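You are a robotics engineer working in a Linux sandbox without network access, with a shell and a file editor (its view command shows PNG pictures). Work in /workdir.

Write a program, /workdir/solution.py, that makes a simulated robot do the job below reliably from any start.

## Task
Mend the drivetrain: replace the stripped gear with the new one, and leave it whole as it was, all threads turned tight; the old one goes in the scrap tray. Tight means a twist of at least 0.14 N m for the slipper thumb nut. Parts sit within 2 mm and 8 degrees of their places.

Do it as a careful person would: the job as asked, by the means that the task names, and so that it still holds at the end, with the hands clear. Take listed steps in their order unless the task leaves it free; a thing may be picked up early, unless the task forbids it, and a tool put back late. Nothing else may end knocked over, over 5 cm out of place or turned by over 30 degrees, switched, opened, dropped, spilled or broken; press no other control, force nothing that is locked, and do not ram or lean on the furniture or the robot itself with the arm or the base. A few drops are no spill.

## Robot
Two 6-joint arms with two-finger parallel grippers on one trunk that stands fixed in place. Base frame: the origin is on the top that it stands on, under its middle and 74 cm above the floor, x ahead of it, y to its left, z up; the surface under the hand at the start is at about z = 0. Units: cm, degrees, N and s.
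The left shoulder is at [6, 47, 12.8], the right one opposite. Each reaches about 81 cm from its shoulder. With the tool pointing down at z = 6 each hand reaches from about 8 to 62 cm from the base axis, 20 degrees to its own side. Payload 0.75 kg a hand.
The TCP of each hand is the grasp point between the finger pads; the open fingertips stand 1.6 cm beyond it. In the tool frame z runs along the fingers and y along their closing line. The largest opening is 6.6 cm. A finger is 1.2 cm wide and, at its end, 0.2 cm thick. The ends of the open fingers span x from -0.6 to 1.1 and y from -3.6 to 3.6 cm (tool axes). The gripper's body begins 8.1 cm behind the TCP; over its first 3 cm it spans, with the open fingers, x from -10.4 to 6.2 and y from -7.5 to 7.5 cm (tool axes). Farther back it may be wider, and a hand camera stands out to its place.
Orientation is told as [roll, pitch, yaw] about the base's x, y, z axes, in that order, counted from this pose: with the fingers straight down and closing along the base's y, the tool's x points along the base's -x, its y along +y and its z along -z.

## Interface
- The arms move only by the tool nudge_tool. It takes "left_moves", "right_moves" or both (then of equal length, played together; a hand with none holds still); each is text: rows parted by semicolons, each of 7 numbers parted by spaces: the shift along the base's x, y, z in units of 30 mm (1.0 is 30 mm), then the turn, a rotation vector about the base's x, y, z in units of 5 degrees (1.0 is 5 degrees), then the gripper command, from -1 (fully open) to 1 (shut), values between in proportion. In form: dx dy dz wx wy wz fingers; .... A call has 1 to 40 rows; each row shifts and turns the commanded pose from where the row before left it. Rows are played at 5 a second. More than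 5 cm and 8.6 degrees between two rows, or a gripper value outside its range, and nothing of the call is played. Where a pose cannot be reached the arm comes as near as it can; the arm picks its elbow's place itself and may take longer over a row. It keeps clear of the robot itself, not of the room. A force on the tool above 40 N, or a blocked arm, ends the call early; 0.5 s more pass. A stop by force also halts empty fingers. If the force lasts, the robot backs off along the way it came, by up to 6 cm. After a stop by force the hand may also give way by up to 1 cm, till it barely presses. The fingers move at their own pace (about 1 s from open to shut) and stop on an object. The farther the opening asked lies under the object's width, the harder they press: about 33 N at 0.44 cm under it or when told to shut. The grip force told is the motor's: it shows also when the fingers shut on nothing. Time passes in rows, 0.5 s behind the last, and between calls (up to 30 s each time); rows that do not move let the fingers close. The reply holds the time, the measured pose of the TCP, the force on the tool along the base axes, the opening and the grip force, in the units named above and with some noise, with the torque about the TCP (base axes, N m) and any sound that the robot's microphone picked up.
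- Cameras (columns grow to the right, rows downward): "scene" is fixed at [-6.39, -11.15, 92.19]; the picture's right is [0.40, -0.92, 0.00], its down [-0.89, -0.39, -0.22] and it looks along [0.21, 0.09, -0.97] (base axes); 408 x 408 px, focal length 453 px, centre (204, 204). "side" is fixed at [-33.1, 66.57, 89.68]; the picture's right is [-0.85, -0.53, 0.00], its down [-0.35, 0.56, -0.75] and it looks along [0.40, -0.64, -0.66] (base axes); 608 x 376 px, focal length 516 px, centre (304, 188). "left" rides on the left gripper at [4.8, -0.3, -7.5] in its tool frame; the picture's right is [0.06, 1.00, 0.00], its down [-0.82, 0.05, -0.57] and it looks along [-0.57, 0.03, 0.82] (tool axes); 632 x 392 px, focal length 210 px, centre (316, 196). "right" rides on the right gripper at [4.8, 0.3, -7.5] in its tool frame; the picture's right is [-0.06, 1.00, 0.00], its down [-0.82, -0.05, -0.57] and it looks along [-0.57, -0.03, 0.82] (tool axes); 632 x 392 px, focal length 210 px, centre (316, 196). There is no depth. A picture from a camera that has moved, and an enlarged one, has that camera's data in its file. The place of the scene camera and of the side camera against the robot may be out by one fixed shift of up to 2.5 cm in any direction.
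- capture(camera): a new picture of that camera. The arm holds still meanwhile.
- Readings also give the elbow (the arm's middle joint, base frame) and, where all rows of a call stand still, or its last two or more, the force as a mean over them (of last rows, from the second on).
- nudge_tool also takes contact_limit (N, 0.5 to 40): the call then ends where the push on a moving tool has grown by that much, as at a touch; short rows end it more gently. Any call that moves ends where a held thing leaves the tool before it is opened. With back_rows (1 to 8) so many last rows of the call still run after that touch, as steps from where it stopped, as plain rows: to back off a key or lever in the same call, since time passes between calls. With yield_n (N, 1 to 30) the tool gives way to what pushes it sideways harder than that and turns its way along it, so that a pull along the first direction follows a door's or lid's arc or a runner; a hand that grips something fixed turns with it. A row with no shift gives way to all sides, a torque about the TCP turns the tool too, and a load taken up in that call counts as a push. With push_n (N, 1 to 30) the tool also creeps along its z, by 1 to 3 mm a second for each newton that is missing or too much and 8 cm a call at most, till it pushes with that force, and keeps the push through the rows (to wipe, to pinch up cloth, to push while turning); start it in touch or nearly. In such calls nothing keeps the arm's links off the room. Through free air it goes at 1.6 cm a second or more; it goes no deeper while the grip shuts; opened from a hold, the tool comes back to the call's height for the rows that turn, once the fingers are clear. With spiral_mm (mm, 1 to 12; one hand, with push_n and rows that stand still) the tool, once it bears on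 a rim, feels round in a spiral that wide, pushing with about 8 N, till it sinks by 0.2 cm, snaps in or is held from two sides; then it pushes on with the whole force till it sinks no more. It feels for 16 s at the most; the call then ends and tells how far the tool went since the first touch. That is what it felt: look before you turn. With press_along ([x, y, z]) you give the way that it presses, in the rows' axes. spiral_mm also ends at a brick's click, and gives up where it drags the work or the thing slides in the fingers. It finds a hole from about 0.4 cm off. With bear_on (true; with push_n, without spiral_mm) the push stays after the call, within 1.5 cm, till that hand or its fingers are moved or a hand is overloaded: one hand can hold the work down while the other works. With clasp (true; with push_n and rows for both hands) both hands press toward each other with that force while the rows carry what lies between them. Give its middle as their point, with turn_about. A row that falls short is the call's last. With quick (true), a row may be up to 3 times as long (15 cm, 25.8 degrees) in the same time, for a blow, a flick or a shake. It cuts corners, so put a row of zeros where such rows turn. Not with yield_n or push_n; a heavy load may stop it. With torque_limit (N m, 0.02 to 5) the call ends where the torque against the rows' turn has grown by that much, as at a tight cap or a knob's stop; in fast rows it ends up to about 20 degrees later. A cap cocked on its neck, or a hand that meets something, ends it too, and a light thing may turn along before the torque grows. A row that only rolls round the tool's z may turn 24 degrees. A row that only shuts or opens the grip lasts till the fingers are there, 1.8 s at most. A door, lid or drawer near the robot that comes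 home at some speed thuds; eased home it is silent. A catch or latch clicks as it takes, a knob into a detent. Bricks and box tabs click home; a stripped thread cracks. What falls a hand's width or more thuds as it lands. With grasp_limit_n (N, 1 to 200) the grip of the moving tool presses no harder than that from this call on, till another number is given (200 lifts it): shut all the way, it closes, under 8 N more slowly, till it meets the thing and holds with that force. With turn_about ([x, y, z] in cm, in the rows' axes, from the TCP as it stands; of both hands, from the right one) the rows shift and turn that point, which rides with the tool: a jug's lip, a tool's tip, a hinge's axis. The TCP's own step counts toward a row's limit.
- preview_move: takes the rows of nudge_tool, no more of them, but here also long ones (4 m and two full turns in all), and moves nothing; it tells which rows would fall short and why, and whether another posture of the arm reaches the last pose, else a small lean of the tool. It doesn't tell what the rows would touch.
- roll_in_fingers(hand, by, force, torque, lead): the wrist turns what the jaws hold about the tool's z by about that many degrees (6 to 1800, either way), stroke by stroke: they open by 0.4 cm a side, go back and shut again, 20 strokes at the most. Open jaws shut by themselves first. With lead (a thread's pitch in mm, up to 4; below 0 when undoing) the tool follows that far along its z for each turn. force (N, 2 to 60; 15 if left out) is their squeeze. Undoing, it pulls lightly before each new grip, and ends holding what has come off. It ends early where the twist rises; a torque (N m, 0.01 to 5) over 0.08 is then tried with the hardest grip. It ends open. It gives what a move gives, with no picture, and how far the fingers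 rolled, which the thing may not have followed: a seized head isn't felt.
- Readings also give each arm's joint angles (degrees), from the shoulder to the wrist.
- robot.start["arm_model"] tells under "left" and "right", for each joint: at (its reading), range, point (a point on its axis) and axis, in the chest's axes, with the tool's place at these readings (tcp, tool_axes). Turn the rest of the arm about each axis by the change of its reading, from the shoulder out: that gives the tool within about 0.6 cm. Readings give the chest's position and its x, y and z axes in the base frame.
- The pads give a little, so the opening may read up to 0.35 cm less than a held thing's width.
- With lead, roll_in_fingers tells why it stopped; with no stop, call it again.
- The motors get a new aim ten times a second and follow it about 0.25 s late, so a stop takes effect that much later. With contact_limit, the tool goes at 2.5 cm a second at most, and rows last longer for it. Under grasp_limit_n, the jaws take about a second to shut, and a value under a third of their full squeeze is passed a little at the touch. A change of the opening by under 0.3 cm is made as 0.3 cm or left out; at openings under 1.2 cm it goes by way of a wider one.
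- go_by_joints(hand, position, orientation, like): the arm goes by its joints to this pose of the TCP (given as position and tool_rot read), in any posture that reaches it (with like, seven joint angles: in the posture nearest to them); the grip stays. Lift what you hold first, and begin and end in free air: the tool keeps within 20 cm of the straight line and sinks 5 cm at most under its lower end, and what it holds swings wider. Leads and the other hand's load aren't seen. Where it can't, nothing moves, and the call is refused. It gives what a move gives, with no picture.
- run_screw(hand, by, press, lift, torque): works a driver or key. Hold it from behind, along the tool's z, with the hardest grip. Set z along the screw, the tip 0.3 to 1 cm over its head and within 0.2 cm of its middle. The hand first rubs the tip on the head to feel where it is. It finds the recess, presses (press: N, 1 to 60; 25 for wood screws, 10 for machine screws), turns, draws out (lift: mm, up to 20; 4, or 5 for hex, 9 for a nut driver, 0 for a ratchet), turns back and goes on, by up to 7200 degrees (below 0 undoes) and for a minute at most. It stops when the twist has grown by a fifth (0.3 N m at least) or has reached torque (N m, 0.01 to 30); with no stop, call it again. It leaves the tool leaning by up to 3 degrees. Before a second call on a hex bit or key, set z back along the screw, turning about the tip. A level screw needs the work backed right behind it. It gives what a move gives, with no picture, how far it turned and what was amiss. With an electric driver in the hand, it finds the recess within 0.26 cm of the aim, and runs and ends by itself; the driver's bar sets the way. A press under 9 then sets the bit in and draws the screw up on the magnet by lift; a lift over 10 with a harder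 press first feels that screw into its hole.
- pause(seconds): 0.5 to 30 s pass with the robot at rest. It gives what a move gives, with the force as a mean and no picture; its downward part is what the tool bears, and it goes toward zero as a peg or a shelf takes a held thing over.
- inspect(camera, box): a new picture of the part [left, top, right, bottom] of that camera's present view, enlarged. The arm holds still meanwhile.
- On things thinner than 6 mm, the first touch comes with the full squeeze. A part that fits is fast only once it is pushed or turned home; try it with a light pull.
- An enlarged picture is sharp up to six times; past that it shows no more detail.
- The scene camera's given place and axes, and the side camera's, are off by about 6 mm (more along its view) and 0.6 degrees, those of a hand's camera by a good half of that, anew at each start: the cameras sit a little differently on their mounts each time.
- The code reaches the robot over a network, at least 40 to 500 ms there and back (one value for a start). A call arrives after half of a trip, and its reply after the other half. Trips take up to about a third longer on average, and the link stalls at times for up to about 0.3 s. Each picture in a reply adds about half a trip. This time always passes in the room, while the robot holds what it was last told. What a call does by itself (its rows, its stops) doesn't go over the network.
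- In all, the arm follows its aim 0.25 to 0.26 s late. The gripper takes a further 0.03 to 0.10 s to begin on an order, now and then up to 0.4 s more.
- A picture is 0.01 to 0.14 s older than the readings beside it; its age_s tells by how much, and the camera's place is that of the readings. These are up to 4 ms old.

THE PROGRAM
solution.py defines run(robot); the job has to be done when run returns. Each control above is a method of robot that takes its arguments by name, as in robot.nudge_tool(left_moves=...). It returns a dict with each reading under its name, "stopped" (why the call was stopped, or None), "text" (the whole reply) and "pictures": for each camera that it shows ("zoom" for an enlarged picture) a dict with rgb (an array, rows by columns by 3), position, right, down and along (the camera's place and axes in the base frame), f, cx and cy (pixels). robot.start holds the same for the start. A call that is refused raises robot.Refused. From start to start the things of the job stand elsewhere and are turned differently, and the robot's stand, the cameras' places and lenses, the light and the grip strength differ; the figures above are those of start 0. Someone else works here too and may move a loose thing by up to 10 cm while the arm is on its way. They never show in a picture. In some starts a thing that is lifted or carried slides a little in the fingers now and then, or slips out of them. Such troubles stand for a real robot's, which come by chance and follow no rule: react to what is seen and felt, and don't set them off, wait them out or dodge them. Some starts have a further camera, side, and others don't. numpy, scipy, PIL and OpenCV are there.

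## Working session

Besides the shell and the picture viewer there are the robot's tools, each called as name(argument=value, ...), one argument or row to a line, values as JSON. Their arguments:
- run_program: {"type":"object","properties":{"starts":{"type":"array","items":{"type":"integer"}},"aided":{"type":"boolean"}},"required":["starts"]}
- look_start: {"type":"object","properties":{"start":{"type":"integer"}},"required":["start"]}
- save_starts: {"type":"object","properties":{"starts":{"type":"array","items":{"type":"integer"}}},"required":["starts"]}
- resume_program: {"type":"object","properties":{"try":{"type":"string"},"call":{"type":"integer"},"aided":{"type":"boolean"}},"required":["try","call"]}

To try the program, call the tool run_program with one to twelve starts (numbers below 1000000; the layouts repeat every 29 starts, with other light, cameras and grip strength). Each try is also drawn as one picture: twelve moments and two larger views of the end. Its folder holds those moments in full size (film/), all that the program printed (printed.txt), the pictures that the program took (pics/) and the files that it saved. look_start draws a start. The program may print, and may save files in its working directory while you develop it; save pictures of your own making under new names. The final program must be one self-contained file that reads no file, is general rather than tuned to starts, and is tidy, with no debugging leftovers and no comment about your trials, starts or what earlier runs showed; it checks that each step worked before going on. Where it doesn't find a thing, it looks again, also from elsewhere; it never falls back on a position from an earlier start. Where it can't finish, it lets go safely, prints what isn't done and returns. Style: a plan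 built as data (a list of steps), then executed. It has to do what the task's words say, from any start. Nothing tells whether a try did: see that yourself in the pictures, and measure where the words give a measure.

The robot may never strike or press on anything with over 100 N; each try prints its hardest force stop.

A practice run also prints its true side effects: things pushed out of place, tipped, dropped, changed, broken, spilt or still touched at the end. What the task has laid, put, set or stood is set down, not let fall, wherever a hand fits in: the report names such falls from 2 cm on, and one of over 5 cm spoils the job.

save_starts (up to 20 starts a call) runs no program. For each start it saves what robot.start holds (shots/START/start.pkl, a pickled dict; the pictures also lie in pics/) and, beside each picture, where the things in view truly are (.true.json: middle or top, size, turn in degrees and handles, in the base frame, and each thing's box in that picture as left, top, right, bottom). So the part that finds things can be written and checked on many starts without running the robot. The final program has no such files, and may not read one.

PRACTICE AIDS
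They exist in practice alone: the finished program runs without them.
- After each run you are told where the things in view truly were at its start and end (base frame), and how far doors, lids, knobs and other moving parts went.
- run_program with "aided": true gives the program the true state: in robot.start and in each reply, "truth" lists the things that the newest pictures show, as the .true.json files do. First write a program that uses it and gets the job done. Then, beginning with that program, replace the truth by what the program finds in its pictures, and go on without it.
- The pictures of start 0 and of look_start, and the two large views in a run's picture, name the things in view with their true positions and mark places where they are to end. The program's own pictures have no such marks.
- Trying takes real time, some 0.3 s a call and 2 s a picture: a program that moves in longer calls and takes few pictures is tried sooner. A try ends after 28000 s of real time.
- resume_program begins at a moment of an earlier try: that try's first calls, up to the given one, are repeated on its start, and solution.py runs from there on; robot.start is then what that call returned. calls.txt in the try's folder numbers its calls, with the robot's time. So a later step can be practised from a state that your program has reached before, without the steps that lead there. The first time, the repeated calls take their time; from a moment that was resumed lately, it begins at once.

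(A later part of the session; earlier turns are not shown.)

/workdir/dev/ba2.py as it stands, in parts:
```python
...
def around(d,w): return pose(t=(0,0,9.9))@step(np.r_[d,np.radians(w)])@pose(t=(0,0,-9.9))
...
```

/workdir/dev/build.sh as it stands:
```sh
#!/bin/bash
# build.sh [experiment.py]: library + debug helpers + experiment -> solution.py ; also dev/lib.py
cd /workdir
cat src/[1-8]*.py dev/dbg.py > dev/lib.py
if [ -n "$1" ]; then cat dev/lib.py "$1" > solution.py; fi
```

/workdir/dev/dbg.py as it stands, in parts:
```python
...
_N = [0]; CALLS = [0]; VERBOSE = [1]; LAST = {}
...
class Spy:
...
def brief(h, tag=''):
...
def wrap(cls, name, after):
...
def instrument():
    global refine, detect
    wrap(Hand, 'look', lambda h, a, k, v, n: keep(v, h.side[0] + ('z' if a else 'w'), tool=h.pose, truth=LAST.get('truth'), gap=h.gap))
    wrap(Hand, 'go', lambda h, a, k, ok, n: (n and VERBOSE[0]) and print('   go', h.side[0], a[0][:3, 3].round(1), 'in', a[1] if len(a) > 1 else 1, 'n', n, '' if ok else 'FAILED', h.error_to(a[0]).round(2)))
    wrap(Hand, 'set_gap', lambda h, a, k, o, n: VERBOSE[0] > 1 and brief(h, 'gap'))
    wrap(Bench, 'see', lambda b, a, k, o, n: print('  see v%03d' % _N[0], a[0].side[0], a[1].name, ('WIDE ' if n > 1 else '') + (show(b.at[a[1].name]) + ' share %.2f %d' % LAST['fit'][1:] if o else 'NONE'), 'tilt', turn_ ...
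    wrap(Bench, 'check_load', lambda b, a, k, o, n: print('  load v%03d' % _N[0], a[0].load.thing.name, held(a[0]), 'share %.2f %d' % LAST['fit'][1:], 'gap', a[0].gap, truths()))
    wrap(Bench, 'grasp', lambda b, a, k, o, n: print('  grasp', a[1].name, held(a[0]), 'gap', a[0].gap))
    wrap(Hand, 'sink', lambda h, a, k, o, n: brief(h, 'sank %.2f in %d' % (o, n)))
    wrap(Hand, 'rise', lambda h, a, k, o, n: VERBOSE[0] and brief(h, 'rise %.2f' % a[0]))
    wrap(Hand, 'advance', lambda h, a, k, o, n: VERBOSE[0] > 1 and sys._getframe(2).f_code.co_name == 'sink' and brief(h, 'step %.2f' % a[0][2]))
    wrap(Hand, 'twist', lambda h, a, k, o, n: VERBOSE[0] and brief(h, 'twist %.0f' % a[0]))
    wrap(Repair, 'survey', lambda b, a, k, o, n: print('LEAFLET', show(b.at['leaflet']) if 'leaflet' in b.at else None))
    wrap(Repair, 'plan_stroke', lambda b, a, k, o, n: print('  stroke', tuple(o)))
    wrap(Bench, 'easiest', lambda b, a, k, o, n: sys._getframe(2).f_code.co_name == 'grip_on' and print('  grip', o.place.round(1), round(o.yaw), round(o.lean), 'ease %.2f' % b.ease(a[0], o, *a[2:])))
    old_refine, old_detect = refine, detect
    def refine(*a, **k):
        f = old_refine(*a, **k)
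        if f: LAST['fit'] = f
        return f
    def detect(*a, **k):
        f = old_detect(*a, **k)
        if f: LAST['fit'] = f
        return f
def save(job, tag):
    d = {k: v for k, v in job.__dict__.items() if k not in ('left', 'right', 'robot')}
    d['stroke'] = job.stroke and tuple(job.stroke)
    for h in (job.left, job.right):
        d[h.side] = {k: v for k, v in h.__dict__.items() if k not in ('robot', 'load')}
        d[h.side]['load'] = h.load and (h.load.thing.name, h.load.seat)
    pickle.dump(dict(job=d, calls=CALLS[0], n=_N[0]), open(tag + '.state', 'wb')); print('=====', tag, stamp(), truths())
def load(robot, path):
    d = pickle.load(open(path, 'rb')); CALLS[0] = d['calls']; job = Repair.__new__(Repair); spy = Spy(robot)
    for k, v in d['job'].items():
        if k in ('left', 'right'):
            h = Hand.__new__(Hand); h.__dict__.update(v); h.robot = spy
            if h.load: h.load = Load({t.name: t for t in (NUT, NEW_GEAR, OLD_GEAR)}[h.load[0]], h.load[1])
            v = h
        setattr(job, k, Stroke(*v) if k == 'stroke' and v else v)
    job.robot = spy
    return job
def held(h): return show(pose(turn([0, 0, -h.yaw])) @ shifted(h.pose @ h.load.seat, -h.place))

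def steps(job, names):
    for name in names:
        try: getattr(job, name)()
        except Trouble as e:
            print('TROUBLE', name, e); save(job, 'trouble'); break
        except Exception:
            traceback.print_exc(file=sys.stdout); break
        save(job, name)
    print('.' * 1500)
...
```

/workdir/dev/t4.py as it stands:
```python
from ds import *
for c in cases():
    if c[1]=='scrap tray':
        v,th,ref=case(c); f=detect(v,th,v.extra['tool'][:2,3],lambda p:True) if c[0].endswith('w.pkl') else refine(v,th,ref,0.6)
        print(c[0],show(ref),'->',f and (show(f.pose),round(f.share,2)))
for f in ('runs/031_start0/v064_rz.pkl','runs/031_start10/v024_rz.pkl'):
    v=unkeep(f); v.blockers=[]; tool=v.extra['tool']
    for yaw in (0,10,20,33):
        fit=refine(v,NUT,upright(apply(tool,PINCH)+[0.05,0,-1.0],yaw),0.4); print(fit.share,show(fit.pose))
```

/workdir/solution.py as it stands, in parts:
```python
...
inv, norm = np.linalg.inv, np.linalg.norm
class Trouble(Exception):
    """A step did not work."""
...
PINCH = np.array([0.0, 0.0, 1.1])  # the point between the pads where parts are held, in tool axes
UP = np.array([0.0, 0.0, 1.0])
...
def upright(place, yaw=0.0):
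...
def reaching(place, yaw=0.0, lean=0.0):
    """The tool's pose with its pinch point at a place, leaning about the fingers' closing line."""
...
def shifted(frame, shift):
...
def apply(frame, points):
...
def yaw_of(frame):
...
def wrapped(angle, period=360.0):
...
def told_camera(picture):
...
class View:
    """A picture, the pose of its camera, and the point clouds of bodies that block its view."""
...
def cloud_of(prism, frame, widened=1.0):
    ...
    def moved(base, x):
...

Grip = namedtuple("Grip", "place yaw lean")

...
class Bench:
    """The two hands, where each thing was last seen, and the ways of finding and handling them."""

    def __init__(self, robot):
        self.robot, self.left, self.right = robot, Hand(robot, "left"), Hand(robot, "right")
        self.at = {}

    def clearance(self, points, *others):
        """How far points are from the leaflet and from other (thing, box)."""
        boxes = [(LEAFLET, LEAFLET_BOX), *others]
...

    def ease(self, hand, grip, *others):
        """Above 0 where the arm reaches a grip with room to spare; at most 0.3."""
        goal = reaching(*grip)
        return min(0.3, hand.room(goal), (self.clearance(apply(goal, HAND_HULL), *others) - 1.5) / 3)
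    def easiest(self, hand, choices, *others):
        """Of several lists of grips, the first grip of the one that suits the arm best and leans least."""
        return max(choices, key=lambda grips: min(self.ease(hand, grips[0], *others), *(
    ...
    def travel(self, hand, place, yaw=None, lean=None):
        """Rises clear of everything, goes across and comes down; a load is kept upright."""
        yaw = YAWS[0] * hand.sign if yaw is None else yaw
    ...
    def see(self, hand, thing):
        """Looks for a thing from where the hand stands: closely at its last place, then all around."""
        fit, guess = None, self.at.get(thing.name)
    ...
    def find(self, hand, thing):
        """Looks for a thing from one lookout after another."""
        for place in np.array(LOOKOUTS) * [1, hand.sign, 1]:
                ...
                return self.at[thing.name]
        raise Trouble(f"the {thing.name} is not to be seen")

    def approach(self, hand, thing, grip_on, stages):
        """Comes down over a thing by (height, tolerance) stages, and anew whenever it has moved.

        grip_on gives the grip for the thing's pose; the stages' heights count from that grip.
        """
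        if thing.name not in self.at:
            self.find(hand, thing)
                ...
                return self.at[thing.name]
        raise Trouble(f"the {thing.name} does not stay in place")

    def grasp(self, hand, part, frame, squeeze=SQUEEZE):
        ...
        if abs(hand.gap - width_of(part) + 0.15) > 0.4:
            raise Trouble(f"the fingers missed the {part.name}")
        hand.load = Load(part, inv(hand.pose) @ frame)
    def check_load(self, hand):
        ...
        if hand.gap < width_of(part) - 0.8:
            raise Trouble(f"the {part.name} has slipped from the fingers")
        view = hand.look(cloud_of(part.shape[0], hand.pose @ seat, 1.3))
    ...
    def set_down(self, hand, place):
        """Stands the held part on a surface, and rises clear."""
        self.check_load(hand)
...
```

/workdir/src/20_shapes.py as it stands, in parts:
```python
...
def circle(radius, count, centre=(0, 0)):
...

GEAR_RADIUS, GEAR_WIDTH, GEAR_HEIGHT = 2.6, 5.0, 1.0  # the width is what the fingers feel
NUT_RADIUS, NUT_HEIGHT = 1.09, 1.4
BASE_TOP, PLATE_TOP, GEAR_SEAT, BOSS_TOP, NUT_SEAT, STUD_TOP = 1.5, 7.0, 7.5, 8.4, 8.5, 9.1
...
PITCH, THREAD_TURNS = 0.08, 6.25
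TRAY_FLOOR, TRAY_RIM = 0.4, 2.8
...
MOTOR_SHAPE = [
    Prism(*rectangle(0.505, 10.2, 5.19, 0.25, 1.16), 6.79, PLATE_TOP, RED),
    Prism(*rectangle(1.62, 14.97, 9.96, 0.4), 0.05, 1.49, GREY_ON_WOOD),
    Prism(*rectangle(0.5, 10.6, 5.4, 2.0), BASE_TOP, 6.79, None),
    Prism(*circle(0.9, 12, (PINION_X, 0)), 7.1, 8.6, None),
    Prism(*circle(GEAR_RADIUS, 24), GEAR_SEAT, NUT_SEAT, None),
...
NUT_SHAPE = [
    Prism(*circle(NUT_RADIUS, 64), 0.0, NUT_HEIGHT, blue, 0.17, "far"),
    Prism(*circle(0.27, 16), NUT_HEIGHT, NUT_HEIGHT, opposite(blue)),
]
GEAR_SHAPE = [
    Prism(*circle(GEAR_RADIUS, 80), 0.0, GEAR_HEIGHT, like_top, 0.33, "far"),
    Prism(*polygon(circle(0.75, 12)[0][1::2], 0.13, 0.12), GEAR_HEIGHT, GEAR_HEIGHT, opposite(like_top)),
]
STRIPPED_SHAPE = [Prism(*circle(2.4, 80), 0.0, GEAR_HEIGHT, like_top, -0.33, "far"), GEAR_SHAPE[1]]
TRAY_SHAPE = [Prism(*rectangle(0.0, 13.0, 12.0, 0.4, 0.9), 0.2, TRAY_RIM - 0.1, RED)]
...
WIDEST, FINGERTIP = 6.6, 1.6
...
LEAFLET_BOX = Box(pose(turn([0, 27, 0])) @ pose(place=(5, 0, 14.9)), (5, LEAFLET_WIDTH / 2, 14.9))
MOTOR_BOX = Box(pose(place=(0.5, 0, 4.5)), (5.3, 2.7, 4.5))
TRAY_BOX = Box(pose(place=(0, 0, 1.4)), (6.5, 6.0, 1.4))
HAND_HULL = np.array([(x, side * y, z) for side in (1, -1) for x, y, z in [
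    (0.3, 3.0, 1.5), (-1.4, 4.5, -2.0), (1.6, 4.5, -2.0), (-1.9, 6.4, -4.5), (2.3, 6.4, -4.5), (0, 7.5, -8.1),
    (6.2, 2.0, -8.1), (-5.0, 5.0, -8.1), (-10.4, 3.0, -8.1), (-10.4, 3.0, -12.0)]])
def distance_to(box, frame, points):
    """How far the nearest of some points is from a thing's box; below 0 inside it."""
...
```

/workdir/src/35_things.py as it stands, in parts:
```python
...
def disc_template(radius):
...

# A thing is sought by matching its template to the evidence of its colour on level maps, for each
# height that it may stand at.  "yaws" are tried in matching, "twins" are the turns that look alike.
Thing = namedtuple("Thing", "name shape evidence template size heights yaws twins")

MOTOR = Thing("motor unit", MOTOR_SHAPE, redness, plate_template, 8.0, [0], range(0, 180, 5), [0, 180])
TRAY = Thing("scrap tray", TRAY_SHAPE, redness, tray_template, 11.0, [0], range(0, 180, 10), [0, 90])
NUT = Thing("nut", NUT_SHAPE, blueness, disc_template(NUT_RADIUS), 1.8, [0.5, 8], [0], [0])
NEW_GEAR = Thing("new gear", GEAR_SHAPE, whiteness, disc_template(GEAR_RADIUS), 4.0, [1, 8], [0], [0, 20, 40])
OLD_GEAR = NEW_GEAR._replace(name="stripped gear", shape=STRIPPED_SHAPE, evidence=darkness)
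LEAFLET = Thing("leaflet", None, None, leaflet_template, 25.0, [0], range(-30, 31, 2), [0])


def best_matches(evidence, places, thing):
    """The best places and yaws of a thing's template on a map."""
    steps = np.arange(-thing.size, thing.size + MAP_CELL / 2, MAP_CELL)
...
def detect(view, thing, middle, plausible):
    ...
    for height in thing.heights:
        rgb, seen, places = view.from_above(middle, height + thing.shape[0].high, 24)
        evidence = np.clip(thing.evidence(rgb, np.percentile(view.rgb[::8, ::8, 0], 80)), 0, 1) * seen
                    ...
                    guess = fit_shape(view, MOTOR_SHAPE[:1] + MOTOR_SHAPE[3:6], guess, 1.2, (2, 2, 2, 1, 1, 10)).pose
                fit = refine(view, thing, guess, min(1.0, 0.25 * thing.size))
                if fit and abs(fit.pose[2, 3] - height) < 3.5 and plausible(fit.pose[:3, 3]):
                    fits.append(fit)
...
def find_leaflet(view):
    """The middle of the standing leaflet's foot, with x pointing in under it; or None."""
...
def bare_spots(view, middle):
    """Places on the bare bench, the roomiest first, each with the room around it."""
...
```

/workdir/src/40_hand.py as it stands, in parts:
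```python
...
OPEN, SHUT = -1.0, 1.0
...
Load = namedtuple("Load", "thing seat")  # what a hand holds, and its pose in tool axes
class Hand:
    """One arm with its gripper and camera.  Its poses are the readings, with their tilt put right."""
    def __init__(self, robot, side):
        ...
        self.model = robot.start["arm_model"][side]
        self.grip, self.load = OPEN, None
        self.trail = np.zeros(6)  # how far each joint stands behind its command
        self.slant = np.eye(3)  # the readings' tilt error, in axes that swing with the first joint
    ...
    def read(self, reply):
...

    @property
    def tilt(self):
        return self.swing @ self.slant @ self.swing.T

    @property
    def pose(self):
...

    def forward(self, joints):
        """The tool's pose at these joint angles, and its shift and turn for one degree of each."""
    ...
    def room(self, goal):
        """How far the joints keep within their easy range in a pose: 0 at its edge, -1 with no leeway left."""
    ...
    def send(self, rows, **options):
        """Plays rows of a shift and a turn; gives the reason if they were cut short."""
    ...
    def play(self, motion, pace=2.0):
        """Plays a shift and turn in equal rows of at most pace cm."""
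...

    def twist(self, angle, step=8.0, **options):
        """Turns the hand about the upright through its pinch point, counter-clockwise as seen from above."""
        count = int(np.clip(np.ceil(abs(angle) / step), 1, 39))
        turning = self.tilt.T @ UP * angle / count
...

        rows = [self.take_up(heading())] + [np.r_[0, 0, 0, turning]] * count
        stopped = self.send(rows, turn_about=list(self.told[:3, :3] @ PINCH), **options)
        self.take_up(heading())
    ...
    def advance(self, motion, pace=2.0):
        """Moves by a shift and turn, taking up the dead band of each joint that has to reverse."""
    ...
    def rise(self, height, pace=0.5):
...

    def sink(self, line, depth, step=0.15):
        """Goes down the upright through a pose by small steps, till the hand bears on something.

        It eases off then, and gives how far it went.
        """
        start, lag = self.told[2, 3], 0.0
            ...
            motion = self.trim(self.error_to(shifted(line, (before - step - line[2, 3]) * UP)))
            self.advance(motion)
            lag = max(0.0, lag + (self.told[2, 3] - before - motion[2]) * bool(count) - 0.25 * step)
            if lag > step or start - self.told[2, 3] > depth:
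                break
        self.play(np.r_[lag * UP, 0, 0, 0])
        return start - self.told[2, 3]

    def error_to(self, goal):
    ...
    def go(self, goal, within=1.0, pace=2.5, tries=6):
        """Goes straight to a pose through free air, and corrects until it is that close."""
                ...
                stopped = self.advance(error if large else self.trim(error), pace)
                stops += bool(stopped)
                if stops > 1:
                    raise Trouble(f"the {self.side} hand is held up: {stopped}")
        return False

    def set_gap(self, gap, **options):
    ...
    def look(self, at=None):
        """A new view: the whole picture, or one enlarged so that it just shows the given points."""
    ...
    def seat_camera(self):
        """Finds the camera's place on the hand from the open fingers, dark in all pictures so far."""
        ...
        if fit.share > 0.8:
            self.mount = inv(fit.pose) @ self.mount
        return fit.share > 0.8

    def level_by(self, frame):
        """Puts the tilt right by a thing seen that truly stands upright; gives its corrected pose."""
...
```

View /workdir/dev/m.png

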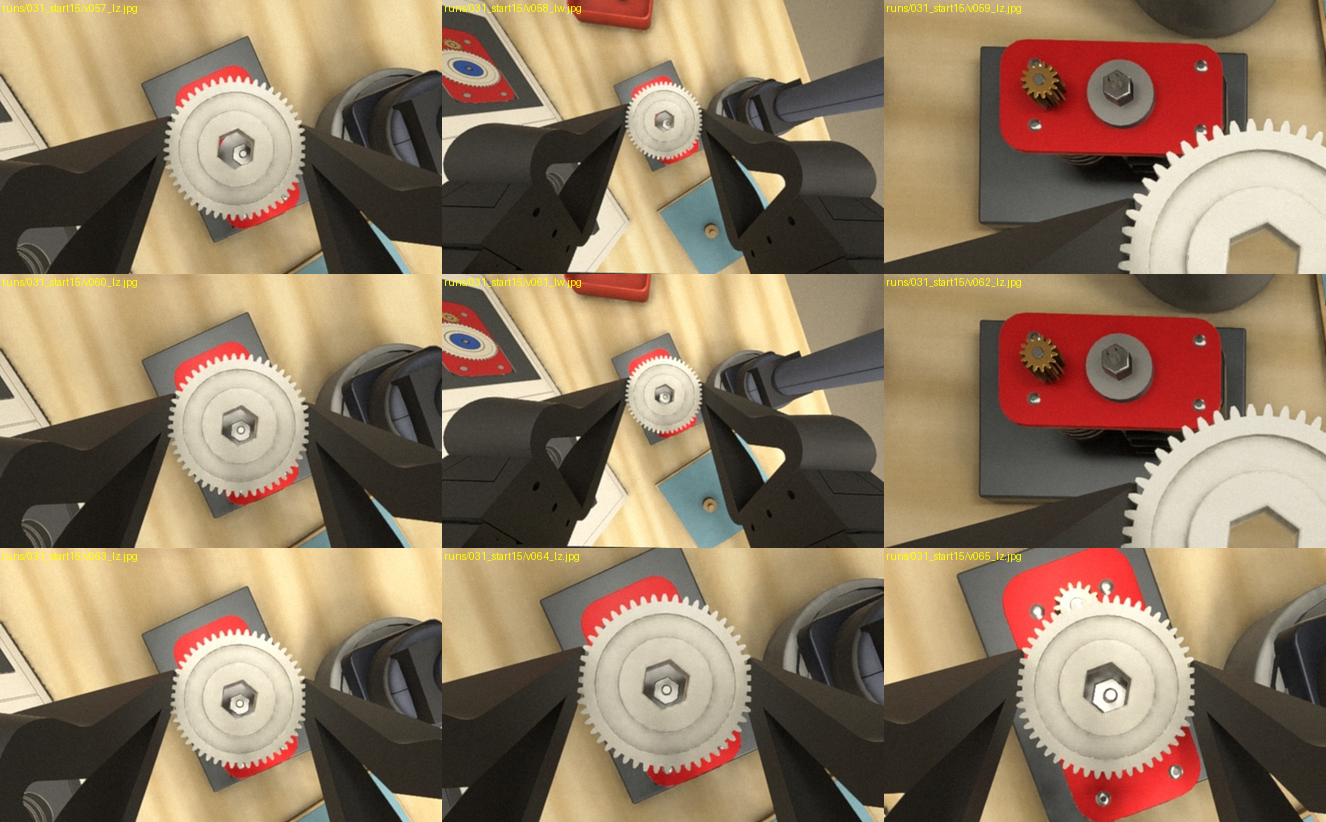

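```bash
cd /workdir; python3 - <<'E'
p='/workdir/src/35_things.py'; s=open(p).read()
old=s[s.index('# A thing is sought'):s.index('def best_matches')]
new='''# A thing is sought by matching its template to the evidence of its colour on level maps, for each
# height that it may stand at.  "yaws" are tried in matching, "twins" are the turns that look alike,
# "reach" is how far a match may be off, and "width" is what the fingers feel.
Thing = namedtuple("Thing", "name shape evidence template size heights yaws twins reach width", defaults=(0, 0))

MOTOR = Thing("motor unit", MOTOR_SHAPE, redness, plate_template, 8.0, [0], range(0, 180, 5), [0, 180], 1.0)
TRAY = Thing("scrap tray", TRAY_SHAPE, redness, tray_template, 11.0, [0], range(0, 180, 10), [0, 90], 2.4)
NUT = Thing("nut", NUT_SHAPE, blueness, disc_template(NUT_RADIUS), 1.8, [0.5, 8], [0], [0], 0.6, 2.03)
NEW_GEAR = Thing("new gear", GEAR_SHAPE, whiteness, disc_template(GEAR_RADIUS), 4.0, [1, 8], [0], [0, 20, 40], 1.0, 4.87)
OLD_GEAR = NEW_GEAR._replace(name="stripped gear", shape=STRIPPED_SHAPE, evidence=darkness)
LEAFLET = Thing("leaflet", None, None, leaflet_template, 25.0, [0], range(-30, 31, 2), [0])


'''
s=s.replace(old,new)
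s=s.replace("fit = refine(view, thing, guess, min(1.0, 0.25 * thing.size))","fit = refine(view, thing, guess, thing.reach)")
s=s.replace("height + thing.shape[0].high, 24)","height + thing.shape[0].high, 20 + thing.size)")
s=s.replace("abs(fit.pose[2, 3] - height) < 3.5 and plausible(fit.pose[:3, 3])","abs(fit.pose[2, 3] - height) < 3.0 and plausible(thing, fit.pose[:3, 3])")
open(p,'w').write(s)
p='/workdir/src/20_shapes.py'; s=open(p).read()
s=s.replace("GEAR_RADIUS, GEAR_WIDTH, GEAR_HEIGHT = 2.6, 5.0, 1.0  # the width is what the fingers feel","GEAR_RADIUS, GEAR_HEIGHT = 2.6, 1.0")
open(p,'w').write(s)

p='/workdir/src/40_hand.py'; s=open(p).read()
s=s.replace('''    def forward(self, joints):''','''    @property
    def holding(self):
        return self.load is not None and self.gap > self.load.thing.width - 0.7

    def forward(self, joints):''')
s=s.replace('''    def twist(self, angle, step=8.0, **options):
        """Turns the hand about the upright through its pinch point, counter-clockwise as seen from above."""
        count = int(np.clip(np.ceil(abs(angle) / step), 1, 39))''','''    def twist(self, angle, dip=0.0):
        """Turns the hand about the upright through its pinch point, counter-clockwise as seen from above."""
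        count = int(np.clip(np.ceil(abs(angle) / 8), 1, 39))''')
s=s.replace('''[np.r_[0, 0, 0, turning]] * count
        stopped = self.send(rows, turn_about=list(self.told[:3, :3] @ PINCH), **options)''','''[np.r_[0, 0, -dip / count, turning]] * count
        stopped = self.send(rows, turn_about=list(self.told[:3, :3] @ PINCH))''')
s=s.replace('''    def sink(self, line, depth, step=0.15):
        """Goes down the upright through a pose by small steps, till the hand bears on something.

        It eases off then, and gives how far it went.
        """''','''    def sink(self, line, depth, relief, step=0.15):
        """Goes down the upright through a pose by small steps till the hand bears on something, and eases off."""''')
s=s.replace('''            self.advance(motion)
            lag = max(0.0, lag + (self.told[2, 3] - before - motion[2]) * bool(count) - 0.25 * step)
            if lag > step or start - self.told[2, 3] > depth:
                break
        self.play(np.r_[lag * UP, 0, 0, 0])
        return start - self.told[2, 3]
''','''            if self.advance(motion):
                return True
            lag = max(0.0, lag + (self.told[2, 3] - before - motion[2]) * bool(count) - 0.25 * step)
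            if lag > 1.2 * step or start - self.told[2, 3] > depth:
                break
        self.play(np.r_[(lag + relief) * UP, 0, 0, 0])
        return lag > 1.2 * step
''')
s=s.replace('''                stops += bool(stopped)
''','''                stops += bool(stopped)
                if self.load and not self.holding:
                    raise Trouble(f"the {self.load.thing.name} has slipped from the fingers")
''')
s=s.replace("        self.grip, self.load = OPEN, None\n","        self.grip, self.load, self.camera_seated = OPEN, None, False\n")
s=s.replace('''            self.mount = inv(fit.pose) @ self.mount
        return fit.share > 0.8
''','''            self.mount, self.camera_seated = inv(fit.pose) @ self.mount, True
''')
open(p,'w').write(s)
E
cat > src/50_handling.py <<'E'
# ----------------------------------------------------------------------------------------- handling

TRAVEL = 13.5  # the height at which a held part clears the motor unit
LOOKOUTS = [(21, 4, 21), (22, 20, 22), (27, 12, 23), (27, 32, 20), (15, 16, 22), (22, -9, 22)]  # y to the hand's side
REST = (22, 32, 22)
LEANS = range(0, 38, 4)  # a leaning hand reaches nearer to the trunk
FINE_LEANS = LEANS[5:]  # at these its camera looks nearly straight down on what it holds
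YAWS = (20, 50, 80, -10, 110, -40)  # toward the hand's own side, the easiest first
SQUEEZE = 20  # N
AROUND = (MOTOR, MOTOR_BOX), (TRAY, TRAY_BOX)
SLIDES = [(0, 0, 0), (0.6, 0, 0), (-0.6, 0, 0), (0, 0, 0.6), (1.2, 0, 0), (-1.2, 0, 0)]  # of a part in the fingers

Grip = namedtuple("Grip", "place yaw lean")


def gap_for(part):
    return min(WIDEST, part.width + 2.0)


def pinch_on(part, frame):
    return apply(frame, (0.85 if part is NUT else 0.7) * UP)


class Bench:
    """The two hands, where each thing was last seen, and the ways of finding and handling them."""

    def __init__(self, robot):
        self.robot, self.left, self.right = robot, Hand(robot, "left"), Hand(robot, "right")
        self.hands = self.left, self.right
        self.at = {}

    def clearance(self, points, *others):
        """How far points are from the leaflet and from other (thing, box)."""
        boxes = [(LEAFLET, LEAFLET_BOX), *others]
        return min([9.0] + [distance_to(box, self.at[thing.name], points) for thing, box in boxes if thing.name in self.at])

    def ease(self, hand, grip, *others):
        """Above 0 where the arm reaches a grip with room to spare; at most 0.3."""
        goal = reaching(*grip)
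        return min(0.3, hand.room(goal), (self.clearance(apply(goal, HAND_HULL), *others) - 1.5) / 3)

    def easiest(self, hand, choices, *others):
        """Of several lists of grips, the first grip of the one that suits the arm best and leans least."""
        return max(choices, key=lambda grips: min(self.ease(hand, grips[0], *others), *(
            self.ease(hand, grip) for grip in grips)) - 0.005 * grips[0].lean)[0]

    def travel(self, hand, place, yaw=0.0, lean=None):
        """Rises clear of everything, goes across and comes down; a load is kept upright."""
        if lean is None:
            lean = hand.lean if hand.load else self.easiest(hand, [[Grip(place, yaw, lean)] for lean in FINE_LEANS]).lean
        way = np.linspace([*hand.place[:2], hand.yaw, hand.lean], [*place[:2], yaw, lean], 9)
        if norm(way[0, :2] - way[-1, :2]) > 1.5 or abs(yaw - hand.yaw) > 20:
            height = next((z for z in np.arange(TRAVEL, 24, 2) if all(
                self.clearance(apply(reaching([x, y, z], *turns), HAND_HULL)) > 2 for x, y, *turns in way)), 24)
            if hand.place[2] < height - 1:
                hand.rise(height - hand.place[2], 2.0)
            for x, y, *turns in way[[4, 8] if abs(yaw - hand.yaw) > 120 else [8]]:
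                hand.go(reaching([x, y, max(height, place[2])], *turns), 1.0)
        hand.go(reaching(place, yaw, lean), 1.0)

    def retire(self, hand):
        self.travel(hand, np.array(REST) * [1, hand.sign, 1], 0, 0)

    def is_retired(self, hand):
        return not hand.load and norm(hand.place - np.array(REST) * [1, hand.sign, 1]) < 4

    def plausible(self, thing, place):
        """Whether a thing can be there: not printed on the leaflet, and not in the air or in the motor unit."""
        at_motor = MOTOR.name in self.at and norm(place[:2] - self.at[MOTOR.name][:2, 3]) < 7
        return self.clearance([place]) > 1.0 and (not at_motor if thing is TRAY else place[2] < 4 or at_motor)

    def see(self, hand, thing):
        """Looks for a thing from where the hand stands: closely at its last place, then all around."""
        fit, guess = None, self.at.get(thing.name)
        if guess is not None:
            view = hand.look(np.vstack([cloud_of(prism, guess, 1.2) for prism in thing.shape[:2]]))
            fit = refine(view, thing, guess, 0.6 * thing.reach)
        fit = fit or detect(hand.look(), thing, hand.place, self.plausible)
        if fit:
            self.at[thing.name] = hand.level_by(fit.pose) if thing is MOTOR or thing is TRAY else fit.pose
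        return fit is not None

    def find(self, hand, thing):
        """Looks for a thing from one lookout after another."""
        for place in np.array(LOOKOUTS) * [1, hand.sign, 1]:
            self.travel(hand, place)
            if self.see(hand, thing):
                return self.at[thing.name]
        raise Trouble(f"the {thing.name} is not to be seen")

    def seen_on(self, hand, part, base):
        """A part's place in the axes of the motor unit or the tray, from a new look at both."""
        if not self.see(hand, base):
            self.find(hand, base)
        if not self.see(hand, part):
            self.find(hand, part)
            self.see(hand, base)
        return apply(inv(self.at[base.name]), self.at[part.name][:3, 3])

    def approach(self, hand, thing, grip_on, stages):
        """Comes down over a thing by (height, tolerance) stages, and anew whenever it has moved.

        grip_on gives the grip for the thing's pose; the stages' heights count from that grip.
        The first look is from the side if a held gear would hide the thing.
        """
        if thing.name not in self.at:
            self.find(hand, thing)
        aside = 5.0 if hand.load and hand.load.thing is not NUT else 0.0
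        for _ in range(5):
            place, yaw, lean = grip_on(self.at[thing.name])
            above = place[2] - self.at[thing.name][2, 3]
            self.travel(hand, apply(upright([*place[:2], TRAVEL], yaw), (aside, 0, 0)), yaw, lean)
            for height, within in [(None, 2.0)] + stages:
                before = self.at[thing.name][:3, 3]
                if height is not None:
                    hand.go(reaching(before + (above + height) * UP, yaw, lean), within)
                if not self.see(hand, thing):
                    self.find(hand, thing)
                    break
                if norm(self.at[thing.name][:2, 3] - before[:2]) > max(within, 0.7):
                    break
            else:
                return self.at[thing.name]
        raise Trouble(f"the {thing.name} does not stay in place")

    def grasp(self, hand, part, frame, squeeze=SQUEEZE):
        hand.set_gap(0, grasp_limit_n=squeeze)
        if abs(hand.gap - part.width) > 0.4:
            hand.set_gap(gap_for(part))
            raise Trouble(f"the fingers missed the {part.name}")
        hand.load = Load(part, inv(hand.pose) @ frame)

    def check_load(self, hand):
        """Measures how the held part sits in the fingers; gives whether it could be made out."""
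        part, seat = hand.load
        if not hand.holding:
            raise Trouble(f"the {part.name} has slipped from the fingers")
        view = hand.look(cloud_of(part.shape[0], hand.pose @ seat, 1.4))
        view.blockers = []
        fits = (refine(view, part, hand.pose @ shifted(seat, slide), 0.4) for slide in SLIDES)
        fit = next(filter(None, fits), None)
        if fit:
            hand.load = Load(part, inv(hand.pose) @ fit.pose)
        return fit is not None

    def pick(self, hand, part, grip_on):
        """Takes a loose part from above, unless the hand holds it already."""
        if not hand.load:
            hand.set_gap(gap_for(part))
            self.grasp(hand, part, self.approach(hand, part, grip_on, [(4, 0.4), (1.5, 0.12), (0, 0.08)]))
            hand.rise(1.5)
            self.check_load(hand)

    def let_go(self, hand, gap=None):
        part, seat = hand.load
        self.at[part.name], hand.load = hand.pose @ seat, None
        hand.set_gap(gap or gap_for(part))

    def set_down(self, hand, place):
        """Stands the held part on a surface, and rises clear."""
        margin = 1.0 if self.check_load(hand) else 2.5
        part, seat = hand.load
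        above = upright(place + margin * UP, yaw_of(hand.pose @ seat)) @ inv(seat)
        hand.go(above, 0.5)
        if not hand.sink(above, margin + 2.0, relief=0.3):
            raise Trouble(f"nothing bears the {part.name}")
        self.let_go(hand, part.width + 0.9)
        hand.rise(3.0, 0.75)

    def put_aside(self, hand):
        """Stands the held part on a bare piece of the bench."""
        part = hand.load.thing
        for lookout in np.array([(24, 30, 19), (20, 18, 22)]) * [1, hand.sign, 1]:
            self.travel(hand, lookout, 0, 0)
            spots = [(spot, room) for spot, room in bare_spots(hand.look(), lookout) if room > part.width / 2 + 1.5][:40]
            if spots:
                grips = [(Grip(spot + UP, yaw * hand.sign, hand.lean), room) for spot, room in spots for yaw in YAWS]
                grip = max(grips, key=lambda choice: self.ease(hand, choice[0], *AROUND) + 0.05 * min(choice[1], 5))[0]
                self.travel(hand, [*grip.place[:2], 7], grip.yaw)
                return self.set_down(hand, np.r_[grip.place[:2], 0.3])
        raise Trouble(f"there is no room for the {part.name}")


E
cat > src/60_job.py <<'E'
# ------------------------------------------------------------------------------------------ the job

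TURNING_HEIGHT = NUT_SEAT + 1.15  # the nut is pinched no lower, so that the fingertips clear the gear
LIGHT_GRIP, FIRM_GRIP = 4, 30  # N; the light one lifts the nut, but slides off before it lifts the motor unit
TIGHT = 0.18  # N m; what the job asks for, and a margin for the noise of the reading
OFFSETS = [(0, 0), (0, 0)] + [tuple(0.12 * normal) for normal in circle(1, 6)[1]]  # aims at a fit, in turn

Stroke = namedtuple("Stroke", "lean first last")  # the hand's lean on the nut, and its least and greatest yaw


def gear_yaws(hand, motor):
    """The yaws at which both fingers on the fitted gear stay clear of the pinion, the clearest first."""
    yaws = [wrapped(yaw_of(motor) + half + off) for off in (0, -12, 12, -24, 24, -36, 36) for half in (0, 180)]
    return [yaw for yaw in yaws if abs(yaw - 30 * hand.sign) < 90]


def sits_at(place, height, within):
    """Whether a place in the motor unit's axes is on the shaft at that height."""
    return norm(place[:2]) < 0.4 and abs(place[2] - height) < within


class Repair(Bench):
    """The job's actions and checks.  An action can be begun anew from wherever a mishap has left the parts."""

    def __init__(self, robot):
        super().__init__(robot)
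        self.stroke = None
        self.undone = 0.0  # turns of the nut from its seat, as the hand has counted them
        self.idle = []  # (yaw, twist) as read while the nut ran free
        self.gear_moved = self.threaded = self.tight = False

    @property
    def motor(self):
        return self.at[MOTOR.name]

    # Getting ready

    def seat_cameras(self):
        for hand in self.hands:
            if not hand.camera_seated:
                self.travel(hand, (18, 22 * hand.sign, 23), (15 * len(hand.pictures) - 60) * hand.sign, 0)
                hand.pictures.append(self.robot.capture(camera=hand.side)["pictures"][hand.side])
                self.retire(hand)
                hand.seat_camera()

    def cameras_are_seated(self):
        return all(hand.camera_seated for hand in self.hands)

    def survey(self):
        """Finds the motor unit, the tray, and the leaflet that stands close behind them."""
        hand = self.right
        self.find(hand, MOTOR)
        if not self.see(hand, TRAY):
            self.find(hand, TRAY)
        self.travel(hand, (26, -4, 24), 0, 0)
        leaflet = find_leaflet(hand.look())
        if leaflet is None:
            self.retire(hand)
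            picture = self.robot.capture(camera="scene")["pictures"]["scene"]
            leaflet = find_leaflet(View(picture, told_camera(picture)))
        if leaflet is not None:
            self.at[LEAFLET.name] = leaflet

    def things_are_found(self):
        return MOTOR.name in self.at and TRAY.name in self.at

    # Turning the nut

    def plan_stroke(self, motor):
        """A long turn of the right hand on the nut, at no more lean than that needs."""
        strokes, place = [], apply(motor, TURNING_HEIGHT * UP)
        for lean in FINE_LEANS:
            eases = {yaw: self.ease(self.right, Grip(place, yaw, lean)) for yaw in range(-90, 31, 5)}
            for least in (0.0, -0.4, -0.8):
                runs = [list(run) for easy, run in groupby(eases, lambda yaw: eases[yaw] > least) if easy]
                yaws = max(runs, key=len, default=[0])
                strokes.append((min(yaws[-1] - yaws[0], 85) - lean + 70 * least, Stroke(lean, yaws[0], yaws[-1])))
        self.stroke = max(strokes)[1]
        if self.stroke.last - self.stroke.first < 30:
            raise Trouble("the nut is out of reach")
        return self.stroke

    def nut_grip(self, motor, end):
        stroke = self.plan_stroke(motor)
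        return Grip(apply(motor, TURNING_HEIGHT * UP), getattr(stroke, end), stroke.lean)

    def grip_fitted_nut(self, end, squeeze):
        """Grips the nut on the stud, with the hand at one end of its stroke."""
        hand = self.right
        near = self.stroke and norm(hand.place - apply(self.motor, NUT_SEAT * UP)) < 4
        if near:
            hand.twist(getattr(self.stroke, end) - hand.yaw)
        if not (near and self.see(hand, MOTOR) and norm(self.motor[:2, 3] - hand.place[:2]) < 1.0):
            hand.set_gap(gap_for(NUT))
            self.approach(hand, MOTOR, lambda motor: self.nut_grip(motor, end), [(1.8, 0.15)])
        hand.go(reaching(apply(self.motor, TURNING_HEIGHT * UP), getattr(self.stroke, end), self.stroke.lean), 0.15)
        height = NUT_SEAT + PITCH * np.clip(self.undone, 0, THREAD_TURNS)
        self.grasp(hand, NUT, self.motor @ pose(place=height * UP), squeeze)

    def turn_nut(self, yaw, dip=0.0):
        """Turns the gripped nut till the hand has that yaw; gives whether it got there."""
        start = self.right.yaw
        stopped = self.right.twist(yaw - start, dip)
        self.undone += (self.right.yaw - start) / 360
        return not stopped

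    def nut_comes_away(self):
        """Lifts the hand with a light grip: a free nut comes along, one on its thread stays behind."""
        hand = self.right
        hand.set_gap(0, grasp_limit_n=LIGHT_GRIP)
        hand.rise(1.9, 0.35)
        hand.set_gap(0, grasp_limit_n=SQUEEZE)
        if hand.holding:
            return True
        self.let_go(hand)
        self.at[NUT.name] = self.motor @ pose(place=(NUT_SEAT + PITCH * THREAD_TURNS) * UP)
        return False

    # Taking apart

    def unscrew_nut(self):
        if self.undone > THREAD_TURNS - 1 and self.nut_is_off():
            return
        limit = self.undone + 1.5 * THREAD_TURNS
        while self.undone < limit:
            self.grip_fitted_nut("first", FIRM_GRIP if self.undone < 0.5 else SQUEEZE)
            self.turn_nut(self.stroke.last)
            if self.undone < THREAD_TURNS - 1:
                self.let_go(self.right)
            elif self.nut_comes_away():
                return

    def nut_is_off(self):
        if self.right.load:
            return self.check_load(self.right)
        return not sits_at(self.seen_on(self.right, NUT, MOTOR), STUD_TOP, 1.0)

    def pick_nut(self):
        hand, lean = self.right, self.plan_stroke(self.motor).lean
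        self.pick(hand, NUT, lambda nut: self.easiest(
            hand, [[Grip(pinch_on(NUT, nut), -yaw, lean)] for yaw in YAWS], *AROUND))

    def set_nut_aside(self):
        if self.right.load or not self.nut_lies_aside():
            self.pick_nut()
            self.put_aside(self.right)

    def nut_lies_aside(self):
        if not self.see(self.right, NUT):
            self.find(self.right, NUT)
        return self.clearance([self.at[NUT.name][:3, 3]], *AROUND) > 2 and self.at[NUT.name][2, 3] < 2

    def lift_old_gear(self):
        hand, tray = self.right, apply(self.at[TRAY.name], UP)
        if self.gear_moved and self.old_gear_is_off():
            return

        def grip_on(motor):
            place = pinch_on(OLD_GEAR, motor) + GEAR_SEAT * UP
            return self.easiest(hand, [[Grip(place, yaw, lean), Grip(tray, -YAWS[0], lean)]
                                       for yaw in gear_yaws(hand, motor) for lean in LEANS])

        hand.set_gap(WIDEST)
        self.approach(hand, MOTOR, grip_on, [(2.5, 0.2), (0, 0.15)])
        self.grasp(hand, OLD_GEAR, self.motor @ pose(place=GEAR_SEAT * UP))
        self.gear_moved = True
        hand.rise(2.4, 0.25)

    def old_gear_is_off(self):
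        if self.right.load:
            return self.check_load(self.right) and self.height_on_shaft(self.right)[1] > STUD_TOP
        return not sits_at(self.seen_on(self.right, OLD_GEAR, MOTOR), GEAR_SEAT, 0.8)

    def scrap_old_gear(self):
        hand = self.right
        self.pick(hand, OLD_GEAR, lambda gear: self.easiest(
            hand, [[Grip(pinch_on(OLD_GEAR, gear), -yaw, lean)] for yaw in YAWS for lean in LEANS[3:]], *AROUND))
        tray = self.approach(hand, TRAY, lambda tray: self.easiest(
            hand, [[Grip(apply(tray, UP), -yaw, hand.lean)] for yaw in YAWS]), [(7, 0.6)])
        self.set_down(hand, apply(tray, TRAY_FLOOR * UP) + hand.pose[:3, 2] * [2, 2, 0])
        hand.rise(TRAVEL - hand.place[2], 2.0)

    def old_gear_is_in_tray(self):
        place = self.seen_on(self.right, OLD_GEAR, TRAY)
        return abs(place[:2]).max() < 4.5 and place[2] < TRAY_FLOOR + 1.0

    # Putting together

    def over_shaft(self, hand, height, offset):
        """The hand's pose with the held part on the shaft's axis at that height, a bore square to the hub."""
        part, seat = hand.load
        yaw = yaw_of(hand.pose @ seat)
        yaw += 0 if part is NUT else wrapped(yaw_of(self.motor) - yaw, 60)
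        return upright(apply(self.motor, (*offset, height)), yaw) @ inv(seat)

    def height_on_shaft(self, hand, offset=(0, 0)):
        """How far the held part's underside is beside the shaft's axis, and how high."""
        place = apply(inv(self.motor), (hand.pose @ hand.load.seat)[:3, 3])
        return norm(place[:2] - offset), place[2]

    def centre_on_shaft(self, hand, height, within, offset=(0, 0)):
        """Steers the held part onto the shaft's axis till a new look finds it that close."""
        for _ in range(4):
            hand.go(self.over_shaft(hand, height, offset), 0.8 * within, 0.5)
            if not (self.check_load(hand) and self.see(hand, MOTOR)):
                raise Trouble(f"the {hand.load.thing.name} and the motor unit do not both show")
            beside, reached = self.height_on_shaft(hand, offset)
            if beside < within and abs(reached - height) < 0.25:
                break
        return self.over_shaft(hand, height, offset)

    def pick_new_gear(self):
        """Takes the new gear so that its bore will be square to the hub with the fingers clear of the pinion."""
        hand = self.left

        def grip_on(gear):
            offset, shaft = wrapped(yaw_of(gear) - yaw_of(self.motor), 60), apply(self.motor, NUT_SEAT * UP)
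            return self.easiest(hand, [
                [Grip(pinch_on(NEW_GEAR, gear), yaw + offset + sixth, lean), Grip(shaft, yaw, lean)]
                for yaw in gear_yaws(hand, self.motor) for lean in FINE_LEANS for sixth in (0, -60, 60)], *AROUND)

        self.pick(hand, NEW_GEAR, grip_on)

    def fit_new_gear(self):
        hand = self.left
        self.retire(self.right)
        self.find(hand, MOTOR)
        if NEW_GEAR.name in self.at and self.new_gear_is_seated():
            return
        self.pick_new_gear()
        bore = yaw_of(hand.pose @ hand.load.seat) - hand.yaw

        def grip_on(motor):
            yaws = [wrapped(yaw_of(motor) - bore + sixth) for sixth in range(0, 360, 60)]
            clear = sorted((yaw for yaw in yaws if abs(wrapped(yaw - yaw_of(motor), 180)) < 45), key=abs)
            return self.easiest(hand, [[Grip(apply(motor, NUT_SEAT * UP), yaw, hand.lean)] for yaw in clear])

        self.approach(hand, MOTOR, grip_on, [])
        self.check_load(hand)
        hand.go(self.over_shaft(hand, STUD_TOP + 2.0, (0, 0)), 0.5)
        self.centre_on_shaft(hand, STUD_TOP + 0.7, 0.15)
        for offset in OFFSETS:
            hand.sink(self.centre_on_shaft(hand, BOSS_TOP + 0.45, 0.06, offset), 2.0, relief=0.15)
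            self.check_load(hand)
            if self.height_on_shaft(hand)[1] < GEAR_SEAT + 0.4:
                self.let_go(hand)
                return hand.rise(3.0, 0.75)
        raise Trouble("the new gear does not go onto the hub")

    def new_gear_is_seated(self):
        return sits_at(self.seen_on(self.left, NEW_GEAR, MOTOR), GEAR_SEAT, 0.3)

    def start_nut(self):
        hand = self.right
        self.retire(self.left)
        if not self.nut_rests_on_stud():
            self.pick_nut()
            self.approach(hand, MOTOR, lambda motor: self.nut_grip(motor, "last")._replace(lean=hand.lean), [])
            self.check_load(hand)
        for offset in OFFSETS:
            if hand.load:
                self.centre_on_shaft(hand, STUD_TOP + 0.9, 0.15)
                hand.sink(self.centre_on_shaft(hand, STUD_TOP + 0.45, 0.06, offset), 1.0, relief=0.0)
            else:
                self.grip_fitted_nut("last", SQUEEZE)
            self.undone = THREAD_TURNS
            self.turn_nut(self.stroke.first, dip=0.2)
            self.threaded = not self.nut_comes_away()
            if self.threaded:
                return
            hand.twist(self.stroke.last - hand.yaw)
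        raise Trouble("the nut does not catch its thread")

    def nut_rests_on_stud(self):
        last_seen = apply(inv(self.motor), self.at[NUT.name][:3, 3])
        return norm(last_seen[:2]) < 2 and sits_at(self.seen_on(self.right, NUT, MOTOR), STUD_TOP - 0.2, 0.5)

    def nut_is_threaded(self):
        return self.threaded and self.nut_rests_on_stud()

    def tighten_nut(self):
        """Turns the nut down by steps, till the twist has grown well above that of the idle turns."""
        hand, strain, limit = self.right, 0.0, min(self.undone, 0) - 2
        self.tight = False
        while self.undone > limit and not self.tight:
            near = self.undone < 0.6
            self.grip_fitted_nut("last", FIRM_GRIP if near else SQUEEZE)
            usual = np.polyfit(*np.transpose(self.idle), 2) if len(self.idle) > 12 else None
            count = int(np.ceil((self.stroke.last - self.stroke.first) / (8 if near else 30)))
            for yaw in np.linspace(self.stroke.last, self.stroke.first, count + 1)[1:]:
                turned, twist = self.turn_nut(yaw), hand.reply["right_moment"][2]
                excess = 0.0 if usual is None else twist - np.polyval(usual, yaw)
                strain = max(0.0, 0.85 * strain + excess - 0.08)
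                self.tight = strain > 0.35 and excess > TIGHT
                if self.tight or not turned:
                    break
                if not near:
                    self.idle.append((yaw, twist))
            self.let_go(hand)
        hand.rise(3.0)

    def nut_is_tight(self):
        return self.tight and sits_at(self.seen_on(self.right, NUT, MOTOR), NUT_SEAT, 0.2)

    # Ending, and mishaps

    def clear_hands(self):
        for hand in self.hands:
            if not self.is_retired(hand):
                self.retire(hand)

    def hands_are_clear(self):
        return all(map(self.is_retired, self.hands))

    def empty_hands(self):
        """Leaves a held part on the shaft if it is on it, else on the bench, and lifts the hands clear."""
        for hand in self.hands:
            if hand.load:
                beside, height = self.height_on_shaft(hand)
                on_shaft = beside < 0.5 and height < (STUD_TOP + 0.1 if hand.load.thing is NUT else GEAR_SEAT + 0.4)
                if hand.holding and not on_shaft:
                    self.put_aside(hand)
                else:
                    self.let_go(hand)
            if hand.place[2] < TRAVEL - 1:
                hand.rise(TRAVEL - hand.place[2], 1.0)


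E
cat > src/70_plan.py <<'E'
# ----------------------------------------------------------------------------------------- the plan

Step = namedtuple("Step", "aim action check")

PLAN = [
    Step("find where the cameras sit on the hands", Repair.seat_cameras, Repair.cameras_are_seated),
    Step("find the motor unit and the scrap tray", Repair.survey, Repair.things_are_found),
    Step("unscrew the thumb nut", Repair.unscrew_nut, Repair.nut_is_off),
    Step("set the nut aside", Repair.set_nut_aside, Repair.nut_lies_aside),
    Step("lift the stripped gear off", Repair.lift_old_gear, Repair.old_gear_is_off),
    Step("put the stripped gear in the scrap tray", Repair.scrap_old_gear, Repair.old_gear_is_in_tray),
    Step("fit the new gear", Repair.fit_new_gear, Repair.new_gear_is_seated),
    Step("start the nut on its thread", Repair.start_nut, Repair.nut_is_threaded),
    Step("turn the nut tight", Repair.tighten_nut, Repair.nut_is_tight),
    Step("take the hands clear", Repair.clear_hands, Repair.hands_are_clear),
]
ATTEMPTS = 4


def attempt(job, action, check=lambda job: True):
    """Runs an action and its check; gives what went wrong, or None."""
    try:
        action(job)
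        return None if check(job) else "the check did not bear it out"
    except (Trouble, job.robot.Refused) as trouble:
        return str(trouble)


def carry_out(job, step):
    for _ in range(ATTEMPTS):
        mishap = attempt(job, step.action, step.check)
        if mishap is None:
            return True
        print(f"Trying to {step.aim}: {mishap}.")
        attempt(job, Repair.empty_hands)
    return False


def run(robot):
    job = Repair(robot)
    for index, step in enumerate(PLAN):
        if not carry_out(job, step):
            attempt(job, Repair.empty_hands)
            attempt(job, Repair.clear_hands)
            print("Not done:", "; ".join(left.aim for left in PLAN[index:]) + ".")
            return
        print(f"Done: {step.aim}.")
E
python3 - <<'E'
p='/workdir/dev/dbg.py'; s=open(p).read()
s=s.replace("brief(h, 'sank %.2f in %d' % (o, n))","brief(h, 'sank %s in %d' % (o, n))")
s=s.replace("print('  load v%03d' % _N[0], a[0]","print('  load v%03d' % _N[0] if o else '  LOAD NOT SEEN v%03d' % _N[0], a[0]")
s=s.replace("    old_refine, old_detect","""    wrap(Bench, 'seen_on', lambda b, a, k, o, n: print('  SEEN', a[1].name, 'on', a[2].name, o))
    def turned(b, a, k, o, n):
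        f = sys._getframe(2)
        if f.f_code.co_name == 'tighten_nut' and f.f_locals['usual'] is not None:
            L = f.f_locals; e = b.right.reply['right_moment'][2] - np.polyval(L['usual'], a[0])
            if L['near'] or e > 0.08 or L['strain'] > 0: print('T %.2f %.0f %.2f %.2f' % (b.undone, a[0], e, L['strain']), b.right.gap)
    wrap(Repair, 'turn_nut', turned)
    old_refine, old_detect""")
s=s.replace("not in ('left', 'right', 'robot')","not in ('left', 'right', 'robot', 'hands')").replace("    job.robot = spy\n","    job.robot = spy; job.hands = job.left, job.right\n")
old=s[s.index('def steps(job'):s.index('def cut')]
s=s.replace(old,'''def steps(job, first=0, last=99):
    try:
        for step in PLAN[first:last]:
            if not carry_out(job, step):
                print('GAVE UP', step.aim); save(job, 'trouble'); attempt(job, Repair.empty_hands); attempt(job, Repair.clear_hands); break
            save(job, step.action.__name__)
    except Exception: traceback.print_exc(file=sys.stdout)
    print('.' * 1500)
''')
open(p,'w').write(s)
E
cat > dev/e.py <<'E'
def run(robot):
    instrument(); VERBOSE[0] = 2
    steps(Repair(Spy(robot)))
E
dev/build.sh dev/e.py; python3 -c "import solution"; python3 -m pyflakes solution.py 2>/dev/null | head; sed -i 's/lambda p:True/lambda t,p:True/' dev/t4.py; python3 dev/t4.py | grep 031
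```

```text
runs/026_start0/v031_rz.pkl [ 15.97 -23.36   0.3 ] lean [-0. -0.] yaw 111.6 -> ('[ 16.02 -23.36   0.3 ] lean [ 0.  -0.3] yaw 111.6', 1.0)
runs/026_start9/v031_rz.pkl [ 12.67 -26.21   0.52] lean [-0. -0.] yaw 67.0 -> ('[ 12.72 -26.26   0.51] lean [-0.3 -0.3] yaw 67.0', 1.0)
runs/031_start0/v002_rw.pkl [ 15.28 -22.4    0.89] lean [-0. -0.] yaw 114.5 -> ('[ 15.82 -24.22  -0.1 ] lean [ 0.1 -0.2] yaw 113.6', 0.99)
runs/031_start0/v031_rz.pkl [ 15.5  -23.47   0.23] lean [-0. -0.] yaw 112.6 -> ('[ 15.5  -23.53   0.23] lean [-0.2 -0. ] yaw 112.6', 1.0)
runs/031_start0/v032_rz.pkl [ 15.64 -23.45   0.21] lean [-0. -0.] yaw 112.1 -> ('[ 15.64 -23.46   0.21] lean [-0.1 -0. ] yaw 112.1', 1.0)
runs/031_start10/v002_rw.pkl [ 13.66 -24.97  -2.58] lean [-0. -0.] yaw 163.0 -> ('[ 13.15 -25.88   0.29] lean [ 0.7 -0.3] yaw 73.1', 1.0)
runs/031_start15/v002_rw.pkl [ 11.84 -23.07  -2.07] lean [-0. -0.] yaw 56.2 -> ('[  9.47 -25.46  -0.07] lean [ 0.7 -0.7] yaw 58.0', 1.0)
runs/031_start15/v039_rw.pkl [ 10.1  -24.96  -2.62] lean [-0. -0.] yaw 148.0 -> ('[ 10.03 -26.03   0.21] lean [-0.6 -2.1] yaw 58.2', 1.0)
runs/031_start15/v042_rz.pkl [ 10.12 -24.73  -2.91] lean [-0. -0.] yaw 148.0 -> None
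runs/031_start15/v044_rw.pkl [ 10.85 -26.06   0.07] lean [-0. -0.] yaw 58.3 -> ('[ 10.99 -25.78   0.06] lean [ 1.1 -0.6] yaw 58.3', 1.0)
runs/031_start15/v045_rz.pkl [ 10.86 -25.96   0.1 ] lean [-0. -0.] yaw 58.3 -> ('[ 10.87 -25.95   0.1 ] lean [ 0.1 -0.1] yaw 58.3', 1.0)
runs/031_start16/v002_rw.pkl [ 12.94 -23.9   -1.75] lean [-0. -0.] yaw 7.5 -> ('[ 13.5 -24.8   0.4] lean [0.3 0.1] yaw 97.3', 1.0)
runs/031_start21/v002_rw.pkl [  9.42 -24.36  -2.35] lean [-0. -0.] yaw 4.1 -> ('[  9.72 -25.51  -0.69] lean [-0.6 -0.5] yaw 94.5', 0.98)
runs/031_start5/v002_rw.pkl [ 11.95 -25.96  -2.65] lean [-0. -0.] yaw 163.3 -> ('[ 11.78 -26.83   0.01] lean [ 0.7 -0.4] yaw 73.2', 1.0)
```

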